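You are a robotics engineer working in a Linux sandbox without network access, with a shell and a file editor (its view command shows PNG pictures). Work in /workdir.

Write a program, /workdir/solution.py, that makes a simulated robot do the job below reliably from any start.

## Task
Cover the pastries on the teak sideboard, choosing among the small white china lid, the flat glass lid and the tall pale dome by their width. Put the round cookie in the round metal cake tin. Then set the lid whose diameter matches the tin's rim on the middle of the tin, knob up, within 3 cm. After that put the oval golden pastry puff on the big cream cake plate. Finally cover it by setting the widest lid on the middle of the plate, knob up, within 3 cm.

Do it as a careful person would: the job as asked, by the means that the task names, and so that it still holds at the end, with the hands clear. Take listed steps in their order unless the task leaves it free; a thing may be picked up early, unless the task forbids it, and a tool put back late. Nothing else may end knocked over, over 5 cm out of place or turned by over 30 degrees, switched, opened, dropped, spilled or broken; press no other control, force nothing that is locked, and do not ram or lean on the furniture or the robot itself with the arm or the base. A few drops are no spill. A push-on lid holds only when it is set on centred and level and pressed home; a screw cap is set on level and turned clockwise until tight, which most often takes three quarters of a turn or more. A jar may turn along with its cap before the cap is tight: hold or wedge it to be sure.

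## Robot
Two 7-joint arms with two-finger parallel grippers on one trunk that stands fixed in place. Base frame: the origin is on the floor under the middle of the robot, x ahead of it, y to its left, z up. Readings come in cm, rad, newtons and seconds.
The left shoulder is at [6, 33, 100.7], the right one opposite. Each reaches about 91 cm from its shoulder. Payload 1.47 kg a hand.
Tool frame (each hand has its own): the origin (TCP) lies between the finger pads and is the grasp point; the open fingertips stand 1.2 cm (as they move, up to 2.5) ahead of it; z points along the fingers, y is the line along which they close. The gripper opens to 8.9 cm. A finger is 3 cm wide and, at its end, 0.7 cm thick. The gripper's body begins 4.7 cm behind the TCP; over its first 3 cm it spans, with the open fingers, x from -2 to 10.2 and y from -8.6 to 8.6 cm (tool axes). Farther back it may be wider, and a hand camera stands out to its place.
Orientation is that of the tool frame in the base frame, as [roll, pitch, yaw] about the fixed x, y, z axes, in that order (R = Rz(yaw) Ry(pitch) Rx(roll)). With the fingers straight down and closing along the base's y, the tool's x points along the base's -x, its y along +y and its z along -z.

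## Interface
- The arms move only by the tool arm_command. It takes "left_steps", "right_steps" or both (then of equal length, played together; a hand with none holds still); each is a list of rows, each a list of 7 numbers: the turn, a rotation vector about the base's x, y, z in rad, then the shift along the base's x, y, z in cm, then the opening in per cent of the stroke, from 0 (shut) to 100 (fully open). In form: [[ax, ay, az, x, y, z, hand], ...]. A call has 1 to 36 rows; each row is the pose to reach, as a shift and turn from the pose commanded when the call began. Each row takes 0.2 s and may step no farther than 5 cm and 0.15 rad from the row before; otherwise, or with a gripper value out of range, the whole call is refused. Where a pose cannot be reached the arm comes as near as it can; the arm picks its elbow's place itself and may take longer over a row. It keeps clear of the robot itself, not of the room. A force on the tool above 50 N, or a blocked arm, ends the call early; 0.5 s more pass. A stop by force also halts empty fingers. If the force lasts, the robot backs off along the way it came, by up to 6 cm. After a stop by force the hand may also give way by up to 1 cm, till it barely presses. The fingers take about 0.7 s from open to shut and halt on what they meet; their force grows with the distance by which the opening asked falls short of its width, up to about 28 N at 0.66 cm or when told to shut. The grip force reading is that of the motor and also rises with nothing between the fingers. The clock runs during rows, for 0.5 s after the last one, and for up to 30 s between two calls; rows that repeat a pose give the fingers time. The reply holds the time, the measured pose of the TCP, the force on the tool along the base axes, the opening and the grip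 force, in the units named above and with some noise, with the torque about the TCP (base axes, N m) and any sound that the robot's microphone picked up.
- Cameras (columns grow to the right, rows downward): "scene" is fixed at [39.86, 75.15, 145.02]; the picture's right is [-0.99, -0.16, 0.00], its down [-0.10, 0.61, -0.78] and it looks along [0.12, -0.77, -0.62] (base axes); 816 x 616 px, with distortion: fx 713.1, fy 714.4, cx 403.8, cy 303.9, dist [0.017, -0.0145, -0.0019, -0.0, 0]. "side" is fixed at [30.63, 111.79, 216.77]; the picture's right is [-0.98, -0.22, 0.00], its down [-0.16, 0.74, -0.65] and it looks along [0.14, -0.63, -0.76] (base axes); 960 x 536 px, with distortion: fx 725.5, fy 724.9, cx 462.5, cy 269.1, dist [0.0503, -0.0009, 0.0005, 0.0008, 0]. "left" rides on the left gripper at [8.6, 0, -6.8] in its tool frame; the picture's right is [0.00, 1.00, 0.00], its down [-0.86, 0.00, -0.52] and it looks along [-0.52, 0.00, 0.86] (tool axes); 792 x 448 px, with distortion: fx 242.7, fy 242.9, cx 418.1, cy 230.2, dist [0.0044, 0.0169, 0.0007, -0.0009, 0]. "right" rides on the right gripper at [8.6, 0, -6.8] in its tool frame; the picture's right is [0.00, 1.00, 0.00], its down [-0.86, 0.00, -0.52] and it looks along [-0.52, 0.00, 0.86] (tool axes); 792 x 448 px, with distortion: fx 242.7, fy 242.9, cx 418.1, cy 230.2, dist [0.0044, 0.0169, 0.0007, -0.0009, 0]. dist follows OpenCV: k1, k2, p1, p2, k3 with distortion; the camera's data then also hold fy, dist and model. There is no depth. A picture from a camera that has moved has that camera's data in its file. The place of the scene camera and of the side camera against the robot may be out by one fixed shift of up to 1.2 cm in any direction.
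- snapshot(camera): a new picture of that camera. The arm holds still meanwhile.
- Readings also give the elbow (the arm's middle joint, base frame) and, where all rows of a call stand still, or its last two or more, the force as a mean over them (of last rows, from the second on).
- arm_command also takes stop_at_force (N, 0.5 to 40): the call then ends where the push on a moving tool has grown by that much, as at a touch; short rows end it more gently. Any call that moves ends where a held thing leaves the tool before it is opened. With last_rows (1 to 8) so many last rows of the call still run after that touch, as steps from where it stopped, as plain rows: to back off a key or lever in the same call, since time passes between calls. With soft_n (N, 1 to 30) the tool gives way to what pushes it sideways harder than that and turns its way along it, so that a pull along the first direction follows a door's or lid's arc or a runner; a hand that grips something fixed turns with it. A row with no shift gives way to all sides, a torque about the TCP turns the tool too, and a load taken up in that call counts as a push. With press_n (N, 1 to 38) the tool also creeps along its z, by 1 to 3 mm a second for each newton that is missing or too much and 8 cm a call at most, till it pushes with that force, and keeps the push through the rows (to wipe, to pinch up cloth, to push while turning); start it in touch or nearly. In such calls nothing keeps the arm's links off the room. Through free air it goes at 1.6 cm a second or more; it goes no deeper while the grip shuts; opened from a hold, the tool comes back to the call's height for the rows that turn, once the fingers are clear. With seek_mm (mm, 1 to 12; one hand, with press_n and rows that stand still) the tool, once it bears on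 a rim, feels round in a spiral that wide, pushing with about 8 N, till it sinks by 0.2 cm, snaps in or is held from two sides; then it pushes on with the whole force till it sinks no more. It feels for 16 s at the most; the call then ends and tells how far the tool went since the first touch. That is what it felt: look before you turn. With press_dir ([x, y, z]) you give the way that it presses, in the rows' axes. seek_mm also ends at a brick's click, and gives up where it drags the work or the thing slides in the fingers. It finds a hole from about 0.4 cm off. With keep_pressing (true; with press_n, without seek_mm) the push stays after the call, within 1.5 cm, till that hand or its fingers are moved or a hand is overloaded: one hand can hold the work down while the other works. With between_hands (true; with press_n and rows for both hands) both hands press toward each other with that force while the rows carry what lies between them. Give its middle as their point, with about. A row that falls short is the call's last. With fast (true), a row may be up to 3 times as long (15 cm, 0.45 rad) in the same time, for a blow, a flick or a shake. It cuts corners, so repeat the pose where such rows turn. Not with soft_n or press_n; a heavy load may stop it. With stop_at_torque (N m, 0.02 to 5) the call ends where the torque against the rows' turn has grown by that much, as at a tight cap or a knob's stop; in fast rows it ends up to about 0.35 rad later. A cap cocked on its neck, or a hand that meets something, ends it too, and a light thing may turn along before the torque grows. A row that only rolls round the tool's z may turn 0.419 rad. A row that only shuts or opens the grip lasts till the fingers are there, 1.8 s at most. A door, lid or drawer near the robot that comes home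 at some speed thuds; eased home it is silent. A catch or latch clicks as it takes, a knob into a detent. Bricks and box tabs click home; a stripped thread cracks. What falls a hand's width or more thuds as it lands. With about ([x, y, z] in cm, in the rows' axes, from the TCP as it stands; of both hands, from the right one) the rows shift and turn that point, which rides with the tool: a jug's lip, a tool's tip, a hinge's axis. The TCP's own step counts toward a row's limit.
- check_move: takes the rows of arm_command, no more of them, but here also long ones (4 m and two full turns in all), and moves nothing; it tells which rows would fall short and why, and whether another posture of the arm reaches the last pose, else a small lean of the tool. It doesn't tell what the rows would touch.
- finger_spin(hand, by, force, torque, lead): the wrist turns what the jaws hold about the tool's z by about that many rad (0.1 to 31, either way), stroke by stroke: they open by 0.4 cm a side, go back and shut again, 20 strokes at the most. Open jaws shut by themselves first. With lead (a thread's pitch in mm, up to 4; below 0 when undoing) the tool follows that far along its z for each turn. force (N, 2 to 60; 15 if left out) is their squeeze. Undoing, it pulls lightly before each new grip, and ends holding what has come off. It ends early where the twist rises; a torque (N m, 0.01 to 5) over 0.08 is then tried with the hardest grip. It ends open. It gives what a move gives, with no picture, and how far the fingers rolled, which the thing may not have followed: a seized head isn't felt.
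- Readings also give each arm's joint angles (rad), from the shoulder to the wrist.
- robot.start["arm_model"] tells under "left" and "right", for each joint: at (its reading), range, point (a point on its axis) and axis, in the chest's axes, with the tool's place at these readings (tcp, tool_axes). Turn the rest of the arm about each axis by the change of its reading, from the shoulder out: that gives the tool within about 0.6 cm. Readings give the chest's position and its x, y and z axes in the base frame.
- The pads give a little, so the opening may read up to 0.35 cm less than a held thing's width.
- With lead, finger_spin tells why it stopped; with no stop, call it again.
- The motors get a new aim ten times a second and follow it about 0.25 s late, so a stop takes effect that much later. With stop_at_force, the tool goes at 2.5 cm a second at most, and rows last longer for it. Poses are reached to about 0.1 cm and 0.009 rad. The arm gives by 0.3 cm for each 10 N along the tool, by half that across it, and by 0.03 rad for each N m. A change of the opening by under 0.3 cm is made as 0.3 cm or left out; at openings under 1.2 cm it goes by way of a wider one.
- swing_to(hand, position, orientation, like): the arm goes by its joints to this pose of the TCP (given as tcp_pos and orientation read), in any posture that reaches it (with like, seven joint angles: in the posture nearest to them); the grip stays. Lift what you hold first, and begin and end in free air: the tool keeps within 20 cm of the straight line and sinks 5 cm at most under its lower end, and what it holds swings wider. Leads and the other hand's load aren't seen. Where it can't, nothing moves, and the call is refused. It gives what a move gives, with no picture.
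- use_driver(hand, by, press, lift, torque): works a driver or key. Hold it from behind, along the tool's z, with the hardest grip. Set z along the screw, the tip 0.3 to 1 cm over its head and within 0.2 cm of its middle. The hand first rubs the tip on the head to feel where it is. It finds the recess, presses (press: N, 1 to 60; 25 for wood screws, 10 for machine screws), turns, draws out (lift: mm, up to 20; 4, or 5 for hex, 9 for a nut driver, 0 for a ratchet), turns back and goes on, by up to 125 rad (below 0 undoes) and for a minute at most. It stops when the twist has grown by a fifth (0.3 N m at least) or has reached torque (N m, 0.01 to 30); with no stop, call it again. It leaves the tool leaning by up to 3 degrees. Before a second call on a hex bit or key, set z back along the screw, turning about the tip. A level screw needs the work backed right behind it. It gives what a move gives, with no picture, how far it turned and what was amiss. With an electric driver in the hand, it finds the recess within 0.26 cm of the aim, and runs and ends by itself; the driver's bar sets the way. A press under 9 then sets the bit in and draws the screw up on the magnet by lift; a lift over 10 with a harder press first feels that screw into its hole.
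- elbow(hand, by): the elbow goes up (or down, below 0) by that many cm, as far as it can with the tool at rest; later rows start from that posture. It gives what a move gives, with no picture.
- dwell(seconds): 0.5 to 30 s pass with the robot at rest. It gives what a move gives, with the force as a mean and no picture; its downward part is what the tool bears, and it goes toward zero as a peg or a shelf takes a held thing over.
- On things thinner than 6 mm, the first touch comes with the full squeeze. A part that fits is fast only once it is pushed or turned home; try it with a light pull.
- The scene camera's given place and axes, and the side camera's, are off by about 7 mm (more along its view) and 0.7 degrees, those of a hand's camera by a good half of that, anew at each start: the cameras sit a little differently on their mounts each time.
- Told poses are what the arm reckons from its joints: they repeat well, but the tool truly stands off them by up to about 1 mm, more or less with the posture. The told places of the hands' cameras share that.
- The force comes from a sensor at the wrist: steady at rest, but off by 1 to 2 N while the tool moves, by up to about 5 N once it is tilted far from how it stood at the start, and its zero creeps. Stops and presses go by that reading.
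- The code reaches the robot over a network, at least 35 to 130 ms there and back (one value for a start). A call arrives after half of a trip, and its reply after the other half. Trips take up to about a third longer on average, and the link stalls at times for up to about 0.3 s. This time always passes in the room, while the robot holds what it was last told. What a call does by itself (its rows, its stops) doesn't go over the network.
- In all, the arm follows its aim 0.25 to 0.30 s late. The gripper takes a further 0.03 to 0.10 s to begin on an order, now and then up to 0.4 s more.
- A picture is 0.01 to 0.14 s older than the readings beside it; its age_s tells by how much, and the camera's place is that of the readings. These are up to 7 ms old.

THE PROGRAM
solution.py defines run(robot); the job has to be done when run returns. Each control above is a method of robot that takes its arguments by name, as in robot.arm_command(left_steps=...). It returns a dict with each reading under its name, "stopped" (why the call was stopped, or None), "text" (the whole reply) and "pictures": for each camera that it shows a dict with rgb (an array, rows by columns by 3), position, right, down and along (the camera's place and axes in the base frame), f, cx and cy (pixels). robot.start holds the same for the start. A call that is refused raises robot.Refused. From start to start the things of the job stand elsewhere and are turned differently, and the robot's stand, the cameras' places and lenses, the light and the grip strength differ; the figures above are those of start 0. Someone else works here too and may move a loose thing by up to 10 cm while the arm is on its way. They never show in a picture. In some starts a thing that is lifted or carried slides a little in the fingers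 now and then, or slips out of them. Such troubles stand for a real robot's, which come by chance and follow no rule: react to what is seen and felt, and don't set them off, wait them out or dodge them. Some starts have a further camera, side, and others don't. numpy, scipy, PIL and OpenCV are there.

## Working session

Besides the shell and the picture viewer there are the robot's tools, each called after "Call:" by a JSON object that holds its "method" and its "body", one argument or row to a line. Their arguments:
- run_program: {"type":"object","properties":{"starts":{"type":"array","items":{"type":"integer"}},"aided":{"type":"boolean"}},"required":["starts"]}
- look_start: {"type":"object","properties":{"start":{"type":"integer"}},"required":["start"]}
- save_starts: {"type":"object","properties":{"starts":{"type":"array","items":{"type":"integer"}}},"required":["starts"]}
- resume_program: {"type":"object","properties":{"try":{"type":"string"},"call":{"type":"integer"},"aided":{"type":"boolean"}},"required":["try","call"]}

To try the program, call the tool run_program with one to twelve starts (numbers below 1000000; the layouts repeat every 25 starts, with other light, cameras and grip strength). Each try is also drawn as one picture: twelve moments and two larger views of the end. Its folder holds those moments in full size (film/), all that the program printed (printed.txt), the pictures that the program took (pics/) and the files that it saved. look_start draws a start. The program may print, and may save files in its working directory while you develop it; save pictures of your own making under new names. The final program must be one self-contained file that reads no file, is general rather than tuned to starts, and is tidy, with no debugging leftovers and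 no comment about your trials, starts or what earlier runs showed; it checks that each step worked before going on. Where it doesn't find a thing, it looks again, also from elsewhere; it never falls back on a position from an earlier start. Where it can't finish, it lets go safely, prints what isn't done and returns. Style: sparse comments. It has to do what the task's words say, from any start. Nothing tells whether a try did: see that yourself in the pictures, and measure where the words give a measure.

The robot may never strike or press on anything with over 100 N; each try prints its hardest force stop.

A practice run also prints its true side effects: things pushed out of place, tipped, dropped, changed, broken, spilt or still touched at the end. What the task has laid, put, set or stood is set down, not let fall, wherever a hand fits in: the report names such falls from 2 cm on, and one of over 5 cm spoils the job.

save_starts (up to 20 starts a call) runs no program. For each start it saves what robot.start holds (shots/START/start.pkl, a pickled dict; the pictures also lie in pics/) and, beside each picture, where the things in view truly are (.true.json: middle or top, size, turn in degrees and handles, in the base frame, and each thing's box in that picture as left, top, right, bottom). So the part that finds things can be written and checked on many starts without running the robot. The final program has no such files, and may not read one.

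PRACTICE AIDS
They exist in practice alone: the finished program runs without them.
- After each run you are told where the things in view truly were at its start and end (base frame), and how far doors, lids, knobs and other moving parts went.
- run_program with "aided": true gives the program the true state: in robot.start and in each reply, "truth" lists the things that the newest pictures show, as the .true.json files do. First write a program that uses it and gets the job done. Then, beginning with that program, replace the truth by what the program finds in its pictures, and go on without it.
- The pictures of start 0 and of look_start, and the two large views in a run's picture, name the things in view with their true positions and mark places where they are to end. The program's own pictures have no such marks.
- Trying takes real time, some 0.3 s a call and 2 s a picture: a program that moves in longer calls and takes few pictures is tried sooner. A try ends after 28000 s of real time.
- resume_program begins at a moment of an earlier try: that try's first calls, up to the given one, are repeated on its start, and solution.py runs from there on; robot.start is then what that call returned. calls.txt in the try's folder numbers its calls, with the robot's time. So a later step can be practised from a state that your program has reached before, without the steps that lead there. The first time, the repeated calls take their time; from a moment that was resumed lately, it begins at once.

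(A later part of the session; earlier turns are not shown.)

```bash
cd /workdir; ls; cat build.sh; wc -l src/*.py; cat src/d_job.py
```

```text
__pycache__
ba.pkl
ba1.py
ba2.py
bak
build.sh
carve.py
chk.py
chk2.py
chk3.py
cls.py
data.py
dbg.py
ev1.pkl
ev1.py
ev2.py
ev3.py
fake.py
fin.py
fin2.py
fp.py
fp2.py
fq.sh
kn.py
lib_dev.py
lm.py
lm2.py
m.png
m2.png
mkdrop.py
mont.py
moved.py
ortho.py
ortho2.py
ov.py
parts
pics
r1.txt
r2.txt
replay.py
rp.py
runs
shots
slides.py
solution.py
src
start0
sub.py
tin1.py
tin2.py
tr.sh
v
wb.py
#!/bin/bash
cd /workdir/src; cat a_model.py b_view.py c_motion.py c_sight.py d_job.py > ../solution.py
for p in "$@"; do cat $p.py >> ../solution.py; done
cd ..; python -m py_compile solution.py && wc -l solution.py
  303 src/a_model.py
   71 src/aided.py
   21 src/aided_tail.py
  112 src/b_view.py
  144 src/c_motion.py
  196 src/c_sight.py
  390 src/d_job.py
   65 src/dev.py
   11 src/exp1.py
   42 src/exp2.py
   28 src/exp3.py
   11 src/exp4.py
   18 src/exp5.py
   24 src/inject.py
    1 src/noside.py
 1437 total


@dataclass
class Grip:
    hand: str
    thing: Thing
    heading: float
    tilt: float
    roll: float
    shy: float          # from 0 for a deep grip to 1 for the very fingertips
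    swing: float        # turn between taking and setting down
    short: float        # how far short of the middle it is set down, to spare reach
    aside: np.ndarray   # shift of the hover pose

    def __post_init__(self):
        self.span = self.thing.span(self.heading)

    def pose(self, base, tip=0):
        return tipped(self.level(base, self.heading), base, np.add(self.thing.lean, tip))

    def level(self, base, heading):
        return grip_pose(self.thing, base, self.roll, self.tilt, heading, self.span, self.shy)

    def hover(self):
        return backed_off(self.pose(self.thing.at), 6, 4) + self.aside

    def shaky(self):
        return self.span > 2.2 * self.thing.pinch[1] or abs(self.roll) > 0.15 or self.shy > 0.4


class Job(Sight):
    def __init__(self, robot):
        super().__init__(robot)
        self.mishaps, self.trail = [], []
        self.undone = ["cookie into the tin", "matching lid on the tin", "puff onto the plate", "widest lid on the plate"]

    def in_place(self, thing, vessel):
        if thing.lost or vessel.lost:
            return False
        off = thing.at - vessel.seat(thing)
        room = 2.0 if thing.knob else vessel.radius - thing.radius if vessel.height > 3 else 4.0
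        return np.hypot(*off[:2]) < room and abs(off[2]) < 1 and np.hypot(*thing.lean) < 0.15

    def arch(self, thing, start, goal):
        """Heights over the straight way, at the SHARES, at which the thing clears what is beneath even if it slides in the fingers."""
        if goal[2] == TOP:
            return 1.2 * SHARES
        solids = self.solids(thing)[len(FURNITURE):] * [1, 1, 1, 1, 1, 1, 1, 0]
        points = np.linspace(start, goal + 0 * start, 41, axis=-2)
        beneath = np.stack([level < thing.radius + 1.5 for level, _ in self.room.gaps(points, solids)], -1)
        ground = np.where(beneath, solids[:, 2] + solids[:, 5], TOP + 0.8).max(-1)
        steps = maximum_filter1d(ground, 11, mode="nearest") - points[..., 2]
        clearance = (2.6 if thing.knob else 1.6) + thing.radius * np.sin(np.hypot(*thing.lean))
        return np.concatenate([steps[..., ::5], ground[..., -1:] - goal[2]], -1) + clearance

    def way_out(self, thing, goal):
        """Places for the thing's base, and how it is tipped there, by which it is drawn out from what hems it in.

        A lid under the blind cannot be lifted far, so its near edge is raised to pass over the plate's rim.
        """
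        solids, raised, start = self.solids(thing), thing.at + [0, 0, 1.05], thing.at + [0, 0, 2.6]
        if goal[2] == TOP:
            return [(thing.at if thing.knob else raised, 0)]

        def under_blind(places):
            return self.room.from_base(places)[..., 0] + thing.radius - FURNITURE[0, 0]

        roofed = thing.height < 3 and under_blind(start) > 0
        fixed = np.arange(len(solids)) < len(FURNITURE)
        bottoms, tops = solids[:, 2] - solids[:, 5], solids[:, 2] + solids[:, 5]
        beside = (tops > start[2] - (0.6 if roofed else 2.4)) & (bottoms < start[2] + thing.height)
        above = fixed & (bottoms < start[2] + thing.height + 10)
        if any(level < thing.radius - 1 for level, _ in self.room.gaps(thing.at, solids[beside & ~fixed])):
            return [(raised, 0), (start, 0)]

        def places(trials):
            return start + bundle(trials[..., ::2], trials[..., 1::2], 0)

        def cost(trials):
            stops = np.concatenate([places(0 * trials[:, :2]), places(trials), np.tile(goal, (len(trials), 1, 1))], 1)
            points = np.linspace(stops[:, 1:], stops[:, :-1], 10, endpoint=False, axis=2)
            gaps = np.stack([level for level, _ in self.room.gaps(points, solids)], -1) - thing.radius
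            close = np.maximum(0, 2.5 - gaps) ** 2 + 10 * np.maximum(0, 0.5 - gaps)
            tight = close[:, :2][..., beside].reshape(len(trials), 20, -1)
            cramped = (np.maximum(0, [[6], [14]] - (gaps[:, :2, 0][..., above] + thing.radius)) * [[0.6], [0.25]]) ** 2
            brink = np.maximum(0, thing.radius + 5 - self.room.from_base(stops[:, 1:3])[..., 0]) ** 2
            return ((tight.max(1) + tight.mean(1)).sum(1) + 3 * close[:, 1, 0][:, above].sum(1) + cramped.sum((1, 2))
                    + close[:, 2][..., above].max(1).sum(1) + 0.4 * self.arch(thing, stops[:, 2], goal).mean(1)
                    + 0.5 * brink.sum(1) + 0.15 * np.linalg.norm(np.diff(stops[:, :3], axis=1), axis=-1).sum(1))

        stops = places(search(cost, [-5, -5, -18, -18], [5, 5, 18, 18], usual=0, size=256, rounds=6)[0])
        tips = roofed * np.clip(0.22 - 0.04 * under_blind(stops), 0, 0.3)
        stops[:, 2] += thing.radius * np.sin(tips)
        return [(raised, 0), *zip(stops, np.outer(tips, self.room.turn[:2, 1])), (stops[-1], 0)]

    def way_over(self, grip, pose, start, goal):
        """From a pose that holds the thing at `start`: the poses along its arch, on the goal, and drawn back."""
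        toward = (self.arms[grip.hand].points[0] - goal) * [1, 1, 0]
        down = grip.level(goal + np.multiply.outer(grip.short, toward / np.linalg.norm(toward)), grip.heading + grip.swing)
        way = [pose + share * (down - pose) + rise * UP for share, rise in zip(SHARES, self.arch(grip.thing, start, goal))]
        return [*way, down, backed_off(down, 5, 5)]

    def plan_grip(self, hand, thing, goal, path, size):
        """The best way for this hand to take the thing and to set it down, with its cost."""
        solids = np.r_[self.solids(thing), self.parked(other(hand))]
        easy, here = self.bearing(hand, thing.at), self.pose(hand)
        tilts, roll, liking = ((0, 1.35), 0, 0.8) if thing.knob else ((-0.65, 1.0), 0.25, 0)
        if thing.height < 1 and not thing.knob:
            tilts, roll = (-0.5, 0.5), 0

        def grips(trials):
            return Grip(hand, thing, *trials.T[:6], bundle(*trials.T[6:], 0, 0, 0, 0))

        def cost(trials):
            grip = grips(trials)
            keys = [grip.hover(), grip.pose(thing.at), *(grip.pose(*stop) for stop in path)]
            keys += self.way_over(grip, keys[-1], path[-1][0], goal)
            length, width = thing.pinch[:2]
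            slant = (length ** 2 - width ** 2) * np.sin(2 * (grip.heading - thing.yaw)) * 2 / grip.span ** 2
            unease = ((8 if thing.knob else 20 if roll else 200) * (grip.tilt - liking) ** 2 + 300 * grip.roll ** 2 + np.abs(grip.swing)
                      + 6 * grip.short ** 2 + 0.15 * (grip.aside ** 2).sum(-1) + np.abs(grip.heading - here[5])
                      + 100 * slant ** 2 + 8 * (grip.span - 2 * width) + 20 * grip.shy)
            return self.strain(hand, np.stack(keys, 1), thing.opening(grip.heading), solids, lead_in=True) + unease

        best, value = search(cost, [easy - 3, tilts[0], -roll, 0, -1.7, 0, -5, -5],
                             [easy + 3, tilts[1], roll, bool(thing.knob), 1.7, thing.leeway(), 5, 5],
                             [easy if thing.knob else np.nan, np.nan, np.nan, 0, self.bearing(hand, goal) - easy, 0, 0, 0], size, rounds=6)
        return grips(best), value

    def choose_grip(self, thing, goal):
        """Plan for the hand at work; search harder, and for the other hand, while no good plan is found."""
        plans, path = [], self.way_out(thing, goal)
        for hand, size, good in ((self.hand, 96, 25), (other(self.hand), 96, 40), (self.hand, 400, 60), (other(self.hand), 400, 0)):
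            grip, value = self.plan_grip(hand, thing, goal, path, size)
            plans.append((value + 12 * (hand != self.hand) + 20 * self.mishaps.count((hand, thing)), value, grip))
            rank, value, grip = min(plans, key=lambda plan: plan[0])
            if rank < good:
                break
        return grip, value

    def clearing(self, thing):
        """The most open spot nearby to which the thing could slide."""
        solids, shares = self.solids(thing), np.linspace(0, 1, 8)[:, None]
        standing = (solids[:, 2] - solids[:, 5] < thing.at[2] + thing.height) & (solids[:, 2] + solids[:, 5] > thing.at[2] + 0.5)

        def crowding(trials):
            places = thing.at + shares * bundle(*trials.T, 0)[:, None]
            gaps = np.stack([level for level, _ in self.room.gaps(places, solids)], -1)
            scrape = np.maximum(0, np.minimum(gaps[:, 0], thing.radius + 1) - gaps.min(1))[:, standing]
            brink = np.maximum(0, thing.radius + 3.5 - self.room.from_base(places[:, -1])[:, 0])
            return ((np.maximum(0, thing.radius + 8 - gaps[:, -1]) ** 2).sum(1) + 100 * (scrape.sum(1) + brink)
                    + np.linalg.norm(trials, axis=1))

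        return np.append(thing.at[:2] + search(crowding, [-12, -12], [12, 12])[0], TOP)

    def draw_out(self, thing, goal):
        """Slide a pastry that the fingers cannot get round to the goal, with shut fingertips on its top."""
        solids, shift, spot = self.solids(thing), (goal - thing.at) * [1, 1, 0], thing.at + [0, 0, thing.height]

        def poses(trials):
            touch = backed_off(bundle(*spot, 0, *trials.T), fingertip(0), 1.5 * np.abs(np.sin(trials[:, :1])))
            touch[:, :2] += (1.5 * np.sign(trials[:, 0]) * np.cos(trials[:, 0]))[:, None] * bundle(np.cos(trials[:, 1]), np.sin(trials[:, 1]))
            end = touch + np.r_[shift, 0, 0, 0]
            return np.stack([backed_off(touch, 3, 4), touch + 2.5 * UP, touch, end, backed_off(end, 3, 5)], 1)

        plans = {hand: search(lambda trials: self.strain(hand, poses(trials), 0, np.r_[solids, self.parked(other(hand))], True),
                              [0, -3], [1.1, 3], size=48) for hand in HANDS}
        hand = min(HANDS, key=lambda hand: plans[hand][1] + 15 * (hand != self.hand))
        if plans[hand][1] > HOPELESS:
            raise Stuck(f"the {thing.name} is out of reach")
        hover, above, touch, end, clear = poses(plans[hand][0][None])[0]
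        self.take_up(hand)
        self.asked[hand] = 0
        self.travel(hand, hover)
        if self.move(hand, [above, touch - UP], stride=0.4, stop_at_force=3) and self.pose(hand)[2] < touch[2] + 2:
            self.move(hand, self.pose(hand) + end - touch, stride=0.6, press_n=3, press_dir=[0, 0, -1])
            thing.at = goal
        self.move(hand, [self.pose(hand) + 2 * UP, backed_off(self.pose(hand), 3, 5)])

    def approach(self, grip):
        """Bring the open fingers round the thing, looking at each stage; False if anything there has moved."""
        hand, thing = grip.hand, grip.thing
        place, yaw = thing.at, thing.yaw
        self.take_up(hand)
        self.asked[hand] = float(thing.opening(grip.heading))
        self.travel(hand, grip.hover())
        views = self.views()
        thing.lost = not self.find(thing, views[:1])

        def undisturbed(leeway):
            turned = thing.oval and abs(wrap(2 * (thing.yaw - yaw))) > 0.6
            return not thing.lost and not turned and np.linalg.norm(thing.at - place) < leeway

        if self.check_others(thing, views) > 1 or not undisturbed(1.2):
            return False
        clear = not self.move(hand, backed_off(grip.pose(thing.at), 2, 1), stop_at_force=8)
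        thing.lost = not self.find(thing, [self.view(hand)])
        if clear and undisturbed(1.5):
            place, clear = thing.at, self.settle(grip)
            views = self.views()
            self.check_others(thing, views)
            if self.check(thing, views[:1]) < 0.7 and clear:
                thing.at = place
                return True
        if not clear:
            self.mishaps.append((hand, thing))
        self.move(hand, backed_off(self.pose(hand), 4, 4))
        return False

    def settle(self, grip):
        """Lower the fingers round the thing; for a flat one, so far that they rest on the top once they are closed."""
        hand, thing = grip.hand, grip.thing
        pose = grip.pose(thing.at)
        if thing.pinch[3] > 0:
            self.move(hand, [backed_off(pose, 2, 1), pose], stride=0.5, stop_at_force=5)
            return np.linalg.norm((self.pose(hand) - pose)[:3]) < 0.4
        growth = fingertip(grip.span) - fingertip(self.gap(hand))
        self.move(hand, [backed_off(pose, 2, 1), pose + 0.8 * UP], stride=0.5, stop_at_force=5)
        self.move(hand, pose - 0.7 * UP, stride=0.2, stop_at_force=3)
        touch = self.pose(hand)
        return touch[2] < pose[2] - growth + 0.45 and not self.move(hand, touch + (growth - 0.14) * UP)

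    def holds(self, grip):
        return 1.1 * grip.thing.pinch[1] < self.gap(grip.hand) < grip.span + 0.8 and self.squeeze(grip.hand) > 1.6

    def pinch(self, grip):
        """Close on a brittle pastry until it is held with 5 to 10 N; the jaws make a fine step only with a run-up."""
        gap = grip.span + 0.05
        while gap > 1.1 * grip.thing.pinch[1]:
            self.set_gap(grip.hand, gap)
            force = self.squeeze(grip.hand)
            if force > 5:
                return
            if force > 1.6:
                self.set_gap(grip.hand, gap + 1)
            gap -= (7.5 - force) / 30 if force > 1.6 else JAW_STEP

    def carry(self, grip, keys, stride):
        stopped = self.move(grip.hand, keys, stride=stride)
        if self.holds(grip) and self.squeeze(grip.hand) < 3:
            self.set_gap(grip.hand, self.asked[grip.hand] - JAW_STEP)
        if not self.holds(grip):
            raise Stuck(f"the {grip.thing.name} slipped out")
        if stopped:
            raise Stuck(stopped)
        grip.thing.at = self.held_at(grip)
        self.trail += keys

    def lift(self, grip, path):
        self.held, self.trail = grip, [self.pose(grip.hand)]
        if grip.thing.knob:
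            self.set_gap(grip.hand, 0)
        else:
            self.pinch(grip)
        if not self.holds(grip):
            raise Stuck(f"the fingers missed the {grip.thing.name}")
        keys = [grip.pose(*stop) for stop in path]
        self.carry(grip, keys[:1], 0.5)
        self.carry(grip, keys, 1.5)

    def cross(self, grip, goal):
        """Carry the held thing to just over the goal, turning as suits best now; gives the height for setting it down."""
        solids, pose, start = self.solids(grip.thing), self.pose(grip.hand), self.held_at(grip)
        turned = pose[5] - grip.heading

        def cost(trials):
            grip.swing, grip.short = trials.T
            keys = np.stack(self.way_over(grip, pose, start, goal), 1)
            return self.strain(grip.hand, keys, grip.span + 1, solids) + np.abs(grip.swing - turned) + 6 * grip.short ** 2

        (grip.swing, grip.short), value = search(cost, [turned - 1.7, 0], [turned + 1.7, grip.thing.leeway()], size=32)
        if value > HOPELESS:
            raise Stuck(f"the place for the {grip.thing.name} is out of reach")
        *way, down, _ = self.way_over(grip, pose, start, goal)
        self.carry(grip, way, 3)
        return down[2]

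    def deliver(self, grip, vessel):
        for _ in range(4):
            level = self.cross(grip, vessel.seat(grip.thing))
            if self.check(vessel, self.views()) < 0.8 and self.lower(grip, level):
                return
        vessel.lost = True
        raise Stuck(f"the {grip.thing.name} does not come to rest on the {vessel.name}")

    def lower(self, grip, level):
        """Go down until the held thing is borne; False if that is not felt with the hand at about this level."""
        hand, force = grip.hand, 4.5 if grip.thing.knob else 2.5
        for depth, stride, push in ((-1.8, 0.5, force + 2), (1, 0.3, force), (1, 0.3, force + 2)):
            pose = self.pose(hand)
            touched = self.move(hand, pose + (level - depth - pose[2]) * UP, stride=stride, stop_at_force=push)
            if not self.holds(grip) or depth > 0 and self.pose(hand)[2] < level + 0.6:
                break
        return not self.holds(grip) or touched and self.pose(hand)[2] < level + 1.6

    def release(self):
        grip, self.held = self.held, None
        hand, thing = grip.hand, grip.thing
        thing.yaw += self.pose(hand)[5] - grip.heading
        thing.at, thing.lean, thing.lost, thing.fell = self.held_at(grip), (0, 0), True, not self.holds(grip)
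        self.set_gap(hand, max(self.gap(hand), 2 * thing.pinch[1]) + (2.0 if thing.knob else 1.0))
        pose = self.pose(hand)
        self.move(hand, [backed_off(pose, 2, 1), backed_off(pose, 5, 5)])

    def held_at(self, grip):
        pose = self.pose(grip.hand)
        return pose[:3] - grip_pose(grip.thing, np.zeros(3), *pose[3:], grip.span, grip.shy)[:3]

    def put_back(self):
        """After a mishap: take what is still held back along its way, and set it down where it was."""
        grip = self.held
        if self.holds(grip):
            self.move(grip.hand, [*self.trail[:0:-1], self.trail[0] + 1.8 * UP], stride=1.5)
            self.lower(grip, self.trail[0][2])
        self.release()

    def try_once(self, thing, vessel):
        """Carry the thing to the vessel or, if it cannot be held well where it lies, only into the open."""
        goal, direct = vessel.seat(thing), True
        grip, cost = self.choose_grip(thing, goal)
        if (cost > HOPELESS or grip.shaky()) and thing.at[2] < TOP + 1.5:
            spot = self.clearing(thing)
            if np.linalg.norm(spot - thing.at) > 2:
                shifting, shifting_cost = self.choose_grip(thing, spot)
                if cost > HOPELESS or shifting_cost < cost + 30:
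                    goal, direct, grip, cost = spot, False, shifting, shifting_cost
        if cost > HOPELESS:
            if direct or thing.knob:
                raise Stuck(f"the {thing.name} is out of reach")
            self.draw_out(thing, goal)
        elif self.approach(grip):
            self.lift(grip, self.way_out(thing, goal))
            if direct:
                self.deliver(grip, vessel)
            else:
                self.lower(grip, self.cross(grip, goal))
            self.release()

    def bring(self, thing, vessel):
        """Put the thing in or on the vessel, and see that it is there. If it fell there, it is set down anew."""
        for tries_left in range(11, -1, -1):
            for item in (vessel, thing):
                if item.lost and not self.seek(item):
                    raise Stuck(f"the {item.name} is nowhere to be seen")
            if self.in_place(thing, vessel) and not (thing.fell and tries_left > 3):
                return
            if not tries_left:
                raise Stuck(f"the {thing.name} could not be brought to the {vessel.name}")
            try:
                self.try_once(thing, vessel)
            except Stuck as trouble:
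                print(f"Trying again: {trouble}")
                self.mishaps.append((self.hand, thing))
                if self.held:
                    self.put_back()
                else:
                    self.seek(thing)
            views = self.views()
            thing.lost = not self.find(thing, views)
            self.check_others(thing, views)

    def do(self):
        self.survey()
        cookie, puff, tin, plate, *lids = self.things
        lids = [lid for lid in lids if lid.width]
        if len(lids) < 2 or not tin.width:
            raise Stuck("the tin and the lids could not be measured")
        fitting, widest = min(lids, key=lambda lid: abs(lid.width - tin.width)), max(lids, key=lambda lid: lid.width)
        if fitting is widest or abs(fitting.width - tin.width) > 2:
            raise Stuck("no lid of the tin's width is to be seen")
        steps = [(cookie, tin), (fitting, tin), (puff, plate), (widest, plate)]
        for thing, vessel in steps:
            self.bring(thing, vessel)
            self.undone.pop(0)
        self.undone = ["the last check of both lids"]
        self.watch(self.room.to_base(MIDDLE), 38)
        views = self.views()
        for lid, vessel in steps[1::2]:
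            lid.lost = not self.find(lid, views)
            self.bring(lid, vessel)


def run(robot):
    job = Job(robot)
    try:
        job.do()
    except (Stuck, robot.Refused) as trouble:
        if job.held:
            job.put_back()
        print(f"Stopped: {trouble}. Not done: {'; '.join(job.undone)}.")
```

```bash
cd /workdir; cat src/a_model.py src/b_view.py
```

```text
"""Cookie into the tin, the matching lid on the tin, puff onto the plate, the widest lid over it.

Lengths are in cm, in the base frame. A pose is [x, y, z, roll, tilt, heading]: heading is where the
camera's side of the hand faces, tilt swings the fingers from straight down toward that heading.
"""
from dataclasses import dataclass

import cv2
import numpy as np
from scipy.ndimage import maximum_filter1d
from scipy.spatial.transform import Rotation

HANDS = ("left", "right")
STROKE = 8.88
JAW_STEP = 0.35     # the smallest that the jaws make well
TOP = 83.0
UP = np.array([0.0, 0, 1, 0, 0, 0])
HOPELESS = 150.0
SEEN = 0.35
SHARES = np.r_[0:9, 8] / 8     # of a carry's way; at its end the hand sinks straight down
MIDDLE = np.array([19, 35, TOP])
HOMES = {"left": np.array([27.0, 35, 113]), "right": np.array([27.0, -35, 113])}

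# What the arms keep out of, as spans of depth behind the sideboard's front edge, of distance left of
# the oven's side, and of height.
FURNITURE = np.array([
    [36.9, 55, -60, 150, 87.3, 230],   # blind
    [1, 41, -55, 0, 83, 120],          # oven
    [-2, 3, -55, 6.7, 109, 119],       # its handle and the towel that hangs over it
    [-5, 2.5, -55, 2.7, 103, 119],
    [0.5, 33.5, -55, 2.2, 111, 120.5],
    [12, 33, 77, 90, 83, 95],          # drinking glasses
    [26, 33, 69.5, 77, 83, 95],
    [0, 45, 88, 150, 83, 145],         # covered appliance
])

# Edges to be matched in pictures: both ends, and the way out of the surface that ends there. Those of the
# room are given as above; those of a finger in the tool's axes, from the middle of its pad's tip.
LANDMARKS = {
    "wood": [[1.5, 2, 83, 1.5, 40, 83, -1, 0, 0], [1.5, 45, 83, 1.5, 84, 83, -1, 0, 0],     # front edge
             [3.7, -60, 0, 3.3, 120, 0, -3, 0, 0], [4, -0.5, 83, 20, -0.5, 83, 0, -1, 0]],  # foot, foot of the oven
    "black": [[37.5, 0, 97, 37.3, 0, 110, 1, 0, 0]],                                        # back of the oven
    "pink": [[6, 0.3, 112.7, 31, 0.3, 112.3, 0, 0, -1]],                                    # towel
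    "blue": [[12.4, 90.2, 83.2, 4.1, 95.1, 83.2, -0.6, -0.8, 0], [13.5, 90, 85, 15.2, 90, 103, 1, 0, 0]],  # cover
}
FINGER = [[-1.28, -0.04, -3.14, -1.28, -0.04, -0.54, 0, -1, 0], [-0.88, 0.04, -0.04, 1.22, 0.04, -0.04, 0, -1, 0],
          [1.42, 0.15, -0.02, 1.42, 0.55, -0.02, 0, 0, 1], [1.62, 0.7, -0.54, 1.62, 0.7, -1.74, 0, 1, 0]]


class Stuck(Exception):
    """A step cannot go on as it was planned."""


@dataclass(eq=False)
class Thing:
    name: str
    colour: str
    rings: tuple            # level circles that outline it: (shift along its length, radius, height)
    radius: float
    height: float           # without the knob
    knob: tuple = None      # radius, top
    floor: float = None     # of a vessel
    pinch: tuple = None     # half length and half width of the part to hold, its height, lowest fingertip
    oval: bool = False
    at: np.ndarray = None   # middle of its base
    yaw: float = 0.0
    lean: tuple = (0, 0)    # rotation vector about the middle of its base
    width: float = None     # as measured
    lost: bool = True       # its place is not to be trusted
    fell: bool = False      # it last left the fingers by slipping

    def solids(self):
        x, y, z = self.at
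        hollow = 0 if self.floor is None else self.radius - (0.8 if self.height > 3 else 3)
        parts = [[x, y, z + self.height / 2, 0, 0, self.height / 2, self.radius, hollow]]
        if self.knob:
            parts.append([x, y, z + self.knob[1] / 2, 0, 0, self.knob[1] / 2, self.knob[0], 0])
        return parts

    def tumbled(self):
        """Whether it is a lid that may lie anyhow."""
        return bool(self.fell and self.knob)

    def state(self):
        return np.array([*self.at, self.yaw, *self.lean, 1])

    def settle(self, state):
        self.at, self.yaw, self.lean, self.lost = state[:3], state[3], tuple(state[4:6]), False

    def seat(self, thing):
        """Where another thing's base lies once it is in or on the middle of this one."""
        return self.at + [0, 0, self.floor if self.floor and thing.radius < self.radius - 1.5 else self.height]

    def leeway(self):
        """How far off a vessel's middle it may be set on purpose."""
        return 1.2 if self.knob else 2.5

    def span(self, heading):
        """Width between fingers that close across this heading."""
        skew = heading - self.yaw
        return 2 * np.hypot(self.pinch[0] * np.sin(skew), self.pinch[1] * np.cos(skew))

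    def opening(self, heading):
        return np.minimum(self.span(heading) + (2.4 if self.knob else 1.6), STROKE)


def known_things():
    puff = ((0, 2.08, 1.38), (1.2, 1.95, 1.38), (-1.2, 1.95, 1.38), (2.2, 1.48, 1.38), (-2.2, 1.48, 1.38),
            (1, 1.58, 2.1), (-1, 1.58, 2.1), (1, 1.58, 0.4), (-1, 1.58, 0.4))
    dome = ((0, 10.4, 0), (0, 10.22, 4), (0, 9.92, 8), (0, 8.45, 10.5))
    return (
        Thing("cookie", "golden", ((0, 2.45, 0.22), (0, 2.03, 0.9)), 2.5, 0.9, pinch=(2.45, 2.45, 0.13, 0)),
        Thing("puff", "golden", puff, 3.4, 2.5, pinch=(3.4, 1.9, 1.25, 0.2), oval=True),
        Thing("tin", "grey", ((0, 9.03, 5.9),), 9.0, 6, floor=0.3),
        Thing("plate", "pale", ((0, 13.9, 1.4),), 13.0, 1.8, floor=1.1),
        Thing("china lid", "pale", ((0, 4.15, 0.25),), 4.05, 1.5, knob=(0.9, 3), pinch=(0.9, 0.9, 2.5, 1.5)),
        Thing("glass lid", "grey", ((0, 9.3, 0.35),), 8.9, 0.6, knob=(1.75, 4.4), pinch=(1.75, 1.75, 3.85, 2.55)),
        Thing("dome", "pale", dome, 10.3, 10.6, knob=(1.2, 13.1), pinch=(1.2, 1.2, 12.4, 10.95)),
    )


def wrap(angle):
    return (angle + np.pi) % (2 * np.pi) - np.pi


def bundle(*parts):
    return np.stack(np.broadcast_arrays(*parts), -1).astype(float)


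def tool_axes(pose):
    (cr, ct, ch), (sr, st, sh) = (np.moveaxis(f(pose[..., 3:]), -1, 0) for f in (np.cos, np.sin))
    x, y, z = bundle(ct * ch, ct * sh, st), bundle(sh, -ch, 0), bundle(st * ch, st * sh, -ct)
    cr, sr = cr[..., None], sr[..., None]
    return np.stack([x, cr * y + sr * z, cr * z - sr * y], -1)


def fingertip(gap):
    """How far the fingertips stand ahead of the TCP."""
    return np.sqrt(5.5 ** 2 - (gap / 2 - 0.89) ** 2) - 3


def grip_pose(thing, base, roll, tilt, heading, span, shy):
    """Pose that holds a thing, `span` wide, with its base at `base`: in the middle of the slanted pads or, if shy, at their tips."""
    pose = bundle(0, 0, 0, roll, tilt, heading)
    x, y, z = np.moveaxis(tool_axes(pose), -1, 0)
    level, lowest = thing.pinch[2:]
    depth, slope = level - lowest, np.tan(np.abs(tilt) + 1e-6)
    half = np.minimum(depth / slope + depth * slope, 3 / np.cos(tilt)) / 2
    from_corner = half - depth * slope + shy * (half - 0.45)
    ahead = np.sign(tilt) * (1.5 * np.cos(tilt) - from_corner)
    rise = 1.5 * np.abs(x[..., 2]) + (span / 2 + 0.7) * np.abs(y[..., 2]) - depth
    tips, across = bundle(ahead * np.cos(heading), ahead * np.sin(heading), rise), bundle(np.sin(heading), -np.cos(heading), 0)
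    tips -= across * ((tips * y).sum(-1) / (across * y).sum(-1))[..., None]
    pose[..., :3] = base + [0, 0, level] + tips - z * fingertip(np.asarray(span))[..., None]
    return pose


def tipping(lean):
    lean = np.asarray(lean, float)
    return Rotation.from_rotvec(bundle(lean[..., 0], lean[..., 1], 0)).as_matrix()


def tipped(pose, about, lean):
    turn = tipping(lean)
    x, y, _ = np.moveaxis(turn @ tool_axes(pose), -1, 0)
    tilt, heading = np.arcsin(x[..., 2]), pose[..., 5] + wrap(np.arctan2(x[..., 1], x[..., 0]) - pose[..., 5])
    roll = np.arcsin(np.clip(-y[..., 2] / np.cos(tilt), -1, 1))
    return np.concatenate([about + (pose[..., :3] - about) @ turn.T, bundle(roll, tilt, heading)], -1)


def backed_off(pose, back, up):
    return pose + up * UP - back * np.concatenate([tool_axes(pose)[..., 2], 0 * pose[..., :3]], -1)


def between(keys, stride, turn):
    """Evenly spaced poses from each key pose [..., key, pose] to the next, without the first."""
    legs = []
    for a, b in zip(np.moveaxis(keys, -2, 0), np.moveaxis(keys, -2, 0)[1:]):
        shift, swing = np.linalg.norm((b - a)[..., :3], axis=-1), np.linalg.norm((b - a)[..., 3:], axis=-1)
        count = max(1, int(np.ceil(max(shift.max() / stride, swing.max() / turn))))
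        legs += [a + (b - a) * step / count for step in range(1, count + 1)]
    return np.stack(legs, -2)


def search(cost, low, high, usual=np.nan, size=128, rounds=4):
    """Minimise a batched cost over a box, sampling first near the usual values and then round the best trials."""
    rng = np.random.default_rng(0)
    low, high = np.array(low, float), np.array(high, float)
    trials = rng.uniform(low, high, (2 * size, len(low)))
    trials += np.nan_to_num(usual - trials) * np.linspace(1, 0, 2 * size)[:, None] ** 0.5
    for shrink in 7 * 1.7 ** np.arange(rounds):
        costs = cost(trials)
        best = trials[np.argsort(costs)[:size // 8]]
        noise = rng.normal(size=(size, len(low))) * (high - low) / shrink * (rng.random((size, len(low))) < 0.6)
        parents = (len(best) * rng.random(size) ** 2).astype(int)
        trials = np.r_[best[:4], np.clip(best[parents] + noise, low, high)]
    return best[0], costs.min()


class Room:
    """The sideboard's frame. Solids are [x, y, z, half depth, half length, half height, radius, hollow]."""

    def __init__(self, x, y, heading):
        self.corner, self.heading = np.array([x, y, 0.0]), heading
        self.turn = Rotation.from_euler("z", heading).as_matrix()
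        middle, half = (FURNITURE[:, 1::2] + FURNITURE[:, ::2]) / 2, (FURNITURE[:, 1::2] - FURNITURE[:, ::2]) / 2
        self.furniture = np.c_[self.to_base(middle), half, np.zeros((len(half), 2))]

    def to_base(self, points):
        return np.asarray(points, float) @ self.turn.T + self.corner

    def from_base(self, points):
        return (points - self.corner) @ self.turn

    def gaps(self, points, solids):
        """Level and upright distances of the points from each solid in turn."""
        u, v, w = np.moveaxis(self.from_base(points), -1, 0).astype(np.float32, order="C")
        for x, y, z, depth, length, height, radius, hollow in np.c_[self.from_base(solids[:, :3]), solids[:, 3:]].tolist():
            if radius:
                away = np.sqrt((u - x) ** 2 + (v - y) ** 2)
                level = np.maximum(away - radius, hollow - away) if hollow else away - radius
            else:
                level = outside(np.abs(u - x) - depth, np.abs(v - y) - length)
            yield level, np.abs(w - z) - height


def outside(a, b):
    return np.sqrt(np.maximum(a, 0) ** 2 + np.maximum(b, 0) ** 2) + np.minimum(np.maximum(a, b), 0)


class Arm:
    """Kinematics of one arm, for batches of joint angles, and its bulk as spheres."""

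    def __init__(self, start, hand):
        model, chest = start["arm_model"][hand], np.array(start["chest axes"]).T
        self.side = 1 if hand == "left" else -1
        self.rest, self.limits = np.array(model["at"]), np.array(model["range"]) + [0.08, -0.08]
        self.limits[3] = 0.38, 2.6     # the elbow, from stretched to as far folded as it is driven
        self.points = np.array(model["point"]) @ chest.T + start["chest position"]
        self.axes = np.array(model["axis"]) @ chest.T
        self.axes /= np.linalg.norm(self.axes, axis=1, keepdims=True)
        self.tcp = chest @ model["tcp"] + start["chest position"]
        self.tool = Rotation.from_matrix(chest @ np.array(model["tool_axes"]).T).as_matrix()
        self.reach = sum(np.linalg.norm(np.diff(self.points[[0, 3, 5]], axis=0), axis=1))
        self.skews = np.array([np.cross(np.eye(3), axis) for axis in self.axes])

    def forward(self, joints):
        """TCP, tool axes, and a point and the axis of each joint."""
        angle = (joints - self.rest)[..., None, None]
        turns = np.eye(3) + np.sin(angle) * self.skews + (1 - np.cos(angle)) * (self.skews @ self.skews)
        for j in range(1, 7):
            turns[:, j] = turns[:, j - 1] @ turns[:, j]
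        links = np.einsum("njab,jb->nja", turns, np.diff(np.r_[self.points, [self.tcp]], axis=0))
        ends = self.points[0] + np.cumsum(links, 1)
        return ends[:, 6], turns[:, 6] @ self.tool, ends - links, np.einsum("njab,jb->nja", turns, self.axes)

    def follow(self, joints, poses):
        """Track paths [path, step, pose] by least joint motion, as the arm does; gives frames and misses."""
        joints = np.tile(joints, (len(poses), 1))
        frame, frames, misses = self.forward(joints), [], []
        for place, aim in zip(poses[..., :3].swapaxes(0, 1), tool_axes(poses).swapaxes(0, 1)):
            for tries in range(5):
                twist = aim @ frame[1].swapaxes(1, 2)
                error = np.c_[place - frame[0], 12.5 * (twist - twist.swapaxes(1, 2))[:, [2, 0, 1], [1, 2, 0]]]
                miss = np.linalg.norm(error, axis=1)
                busy = (miss > 0.05) & (miss < (np.inf if tries < 2 else 3))
                if tries == 4 or not busy.any():
                    break
                tcp, _, points, axes = (part[busy] for part in frame)
                jacobian = np.concatenate([np.cross(axes, tcp[:, None] - points), 25 * axes], 2)
                normal = jacobian.swapaxes(1, 2) @ jacobian + (0.5 + 3 * miss[busy, None, None]) * np.eye(6)
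                change = (jacobian @ np.linalg.solve(normal, error[busy, :, None]))[..., 0]
                change /= np.maximum(1, np.abs(change).max(1, keepdims=True) / 0.4)
                joints[busy] = np.clip(joints[busy] + change, *self.limits.T)
                for part, new in zip(frame, self.forward(joints[busy])):
                    part[busy] = new
            frames.append([part.copy() for part in frame])
            misses.append(miss)
        return [np.stack(part, 1) for part in zip(*frames)], np.stack(misses, 1)

    def spheres(self, frame, gap):
        """Middles [..., sphere, xyz] and radii of spheres that cover the fingers, hand and links."""
        tcp, tool, points, axes = frame
        half, tip = np.asarray(gap, float) / 2, fingertip(gap)
        hand = [(x, side * y, z, r) for side in (-1, 1) for x, y, z, r in (
            (0.85, half + 0.3, tip - 0.65, 0.65), (-0.85, half + 0.3, tip - 0.65, 0.65),
            (0.6, half + 0.5, tip - 2.3, 0.9), (-0.6, half + 0.5, tip - 2.3, 0.9), (0, half + 0.9, tip - 4, 1.4),
            (0, half + 2.5, tip - 6.1, 1.7), (0, half / 2 + 3, tip / 2 - 7.5, 1.6), (0, 3, -7.8, 2.6),
            (0, 2, -10.5, 3.7), (-4.6, 1.2, -10.5, 1.9))]
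        hand += [(8.9, 0, -7.5, 2), (6, 0, -9.3, 1.2), (-3.6, 0, -13, 2.8)]
        hand += [(0, 0, -back, 4.3) for back in (14, 18, 22, 26)]
        local = np.stack([bundle(x, y, z + 0 * half) for x, y, z, _ in hand], -2)
        elbow, fore, wrist = points[..., 3, :], points[..., 4, :], points[..., 5, :]
        along = axes[..., 4, :] * np.sign(((elbow - fore) * axes[..., 4, :]).sum(-1, keepdims=True))
        bulge = 7 * self.side * axes[..., 5, :]
        links = [(wrist + share * bulge, 4.7) for share in (-0.4, 0.3, 1)]
        links += [(fore + back * along + share * bulge, 4.7) for back, share in
                  ((5, 0.95), (10, 0.6), (14, 0.25), (18, 0), (23, 0), (28, 0))]
        links += [(elbow + shift * axes[..., 3, :], 6) for shift in (-6, 0, 6)]
        links += [(points[..., 0, :] * (1 - share) + points[..., 2, :] * share, 6) for share in (0, 0.35, 0.7)]
        middles = np.concatenate([tcp[..., None, :] + local @ tool.swapaxes(-1, -2),
                                  np.stack([middle for middle, _ in links], -2)], -2)
        return middles, np.array([part[-1] for part in hand + links])


def ramp(value, low, high):
    return np.clip((value - low) / (high - low), 0, 1)


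def white_balance(picture):
    """Gains that take a camera's colour cast off the room's plain surfaces, leaving the warm light."""
    pixels = np.array(picture["rgb"][::4, ::4], float).reshape(-1, 3)
    level = pixels.max(1)
    plain = pixels[(level > 70) & (level < 235) & (pixels.min(1) > 0.62 * level)]
    return np.float32([1.02, 1, 0.93] / np.median(plain / plain[:, 1:2], axis=0) if len(plain) > 500 else [1, 1, 1])


def surfaces(colour):
    """How much each pixel looks like each kind of surface, from 0 to 1."""
    red, green, blue = cv2.split(colour)
    level = np.maximum(np.maximum(red, green), blue) + 8
    reddish, yellowish = (red - green) / level, (green - blue) / level
    plain = ramp(np.abs(reddish + yellowish), 0.46, 0.32) * ramp(np.abs(reddish), 0.22, 0.12)
    return {"golden": ramp(yellowish - reddish, -0.08, 0) * ramp(reddish + yellowish, 0.38, 0.48) * ramp(green, 12, 26),
            "wood": ramp(reddish, 0.14, 0.26) * ramp(yellowish - reddish, 0.1, 0) * ramp(yellowish, 0, 0.1),
            "pink": ramp(reddish, 0.35, 0.55) * ramp(yellowish, -0.05, -0.15) * ramp(red, 40, 70),
            "blue": ramp(reddish + yellowish, -0.25, -0.4) * ramp(reddish, -0.05, -0.15) * ramp(blue, 30, 50),
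            "black": ramp(level, 90, 50),
            "pale": plain * ramp(green, 70, 130),
            "grey": plain * ramp(green, 18, 36) * (1 - 0.7 * ramp(green, 140, 190))}


def across(edges, spread, count):
    """Points [probe, offset, xyz] on both sides of straight edges."""
    start, end, way_out = np.reshape(edges, (-1, 3, 1, 1, 3)).swapaxes(0, 1)
    offsets = spread * np.array([[-1], [-2.5], [1], [2.5]])
    return (start + np.linspace(0, 1, count)[:, None, None] * (end - start) + offsets * way_out).reshape(-1, 4, 3)


def outline(rings, states, eye, offsets, count):
    """Points [state, probe, offset, xyz] across the silhouette of a thing. A state is place, yaw, lean and scale."""
    turn = tipping(states[:, 4:6]) @ Rotation.from_euler("z", states[:, 3:4]).as_matrix()
    x, y, z = np.einsum("nab,na->bn", turn, eye - states[:, :3])[..., None, None]
    angles = np.arange(count)[:, None] * 2 * np.pi / count
    cos, sin, rings = np.cos(angles), np.sin(angles), np.array(rings, float)
    slope = ((rings[:, 0] - x) * cos - y * sin + rings[:, 1]) / np.maximum(z - rings[:, 2], 0.5)
    shift, radius, height = np.moveaxis(rings[slope.argmax(-1)], -1, 0)[..., None]
    radius = radius * states[:, 6, None, None] + offsets
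    local = bundle(shift + radius * cos, radius * sin, height).reshape(len(states), -1, 3)
    return (states[:, None, :3] + local @ turn.swapaxes(1, 2)).reshape(*radius.shape, 3)


class View:
    """One picture, freed of its distortion. What cannot be seen in it is NaN, and counts neither for nor against a match."""

    def __init__(self, picture, gains):
        lens = np.array([[picture["f"], 0, picture["cx"]], [0, picture.get("fy", picture["f"]), picture["cy"]], [0, 0, 1]])
        rgb, dist = np.array(picture["rgb"], np.float32) * gains, np.array(picture.get("dist", np.zeros(5)), float)
        straight = cv2.initUndistortRectifyMap(lens, dist, None, lens, rgb.shape[1::-1], cv2.CV_32FC1)
        colour = cv2.remap(cv2.GaussianBlur(rgb, (0, 0), 0.7), *straight, cv2.INTER_LINEAR, borderValue=(np.nan,) * 3)
        self.eye, self.focal = np.array(picture["position"], float), picture["f"]
        self.matrix = lens @ [picture[axis] for axis in ("right", "down", "along")]
        self.kinds, self.shades = surfaces(colour), colour[..., ::2] + 10

    def blank(self, middles, radii):
        height, width = self.shades.shape[:2]
        rows, columns = np.mgrid[2:height:4, 2:width:4]
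        rays = (bundle(columns, rows, 1) @ np.linalg.inv(self.matrix).T).astype(np.float32)
        rays /= np.linalg.norm(rays, axis=-1, keepdims=True)
        middles = (middles - self.eye).astype(np.float32)
        tangents = (middles ** 2).sum(1) - radii ** 2
        blocked = (rays @ middles[tangents > 4].T > np.sqrt(tangents[tangents > 4])).any(-1)
        self.shades[cv2.resize(blocked.astype(np.uint8), (width, height), interpolation=cv2.INTER_NEAREST) > 0] = np.nan

    def pixels(self, points):
        image = (points - self.eye) @ self.matrix.T
        return np.clip(image[..., :2] / np.maximum(image[..., 2:], 0.1), -9999, 9999).astype(np.float32)

    def layer(self, kind, rivals=()):
        """What is needed to match one kind of surface, without the things that could be mistaken for it."""
        layer = np.dstack([self.shades, self.kinds[kind], self.kinds["wood"] * (1 - self.kinds[kind])])
        for thing in rivals:
            rim = self.pixels(outline(thing.rings, thing.state()[None], self.eye, np.array([0.4]), 24)[0, :, 0])
            cv2.fillConvexPoly(layer, cv2.convexHull(rim.astype(np.int32)), (np.nan,) * 4)
        return layer

    def probe(self, layer, points):
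        """For points [trial, probe, offset] across edges: the contrast, the kind and wood inside, and the kind outside."""
        pixels = self.pixels(points.reshape(len(points), -1, 3))
        values = cv2.remap(layer, pixels, None, cv2.INTER_LINEAR, borderValue=(np.nan,) * 4)
        inner, outer = np.moveaxis(values.reshape(*points.shape[:2], 2, -1, 4), (2, 4), (0, 1))
        level = np.maximum(inner[:2], outer[:2])
        step = np.abs(inner[:2] - outer[:2]) / np.maximum(level[..., :1], level[..., -1:])
        return step.max(0), inner[2], inner[3], outer[2]

    def match(self, layer, points):
        """From 1 where the kind of surface ends at these edges, to below 0 where bare wood shows instead."""
        contrast, own, wood, _ = self.probe(layer, points)
        return np.nan_to_num(ramp(contrast, 0.1, 0.6) * own - 0.7 * wood).mean((1, 2))

    def likeness(self, layer, thing, states, slack=0):
        """How well the thing is seen in each state; with a slack of some cm the match is rough and quick."""
        pixel = np.linalg.norm(states[:, :3].mean(0) - self.eye) / self.focal

        def points(rings, count):
            spread = np.array([slack]) if slack else max(1.5 * pixel, 0.085 + 0.015 * rings[0][1]) * np.array([1, 2.5])
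            return outline(rings, states, self.eye, np.r_[-spread, spread], count // 3 if slack else count)

        rim = self.match(layer, points(thing.rings, 48))
        if not thing.knob:
            return rim
        contrast, own, _, around = self.probe(layer, points([(0, thing.knob[0], thing.pinch[2])], 24))
        if thing.colour == "grey":      # the knob on the glass is dark; the others show only faintly
            return 0.6 * rim + 0.4 * np.nan_to_num(ramp(contrast, 0.1, 0.6) * around - own).mean((1, 2))
        return 0.85 * rim + 0.4 * np.nan_to_num(ramp(contrast, 0.02, 0.1) * own * around).mean((1, 2))
```

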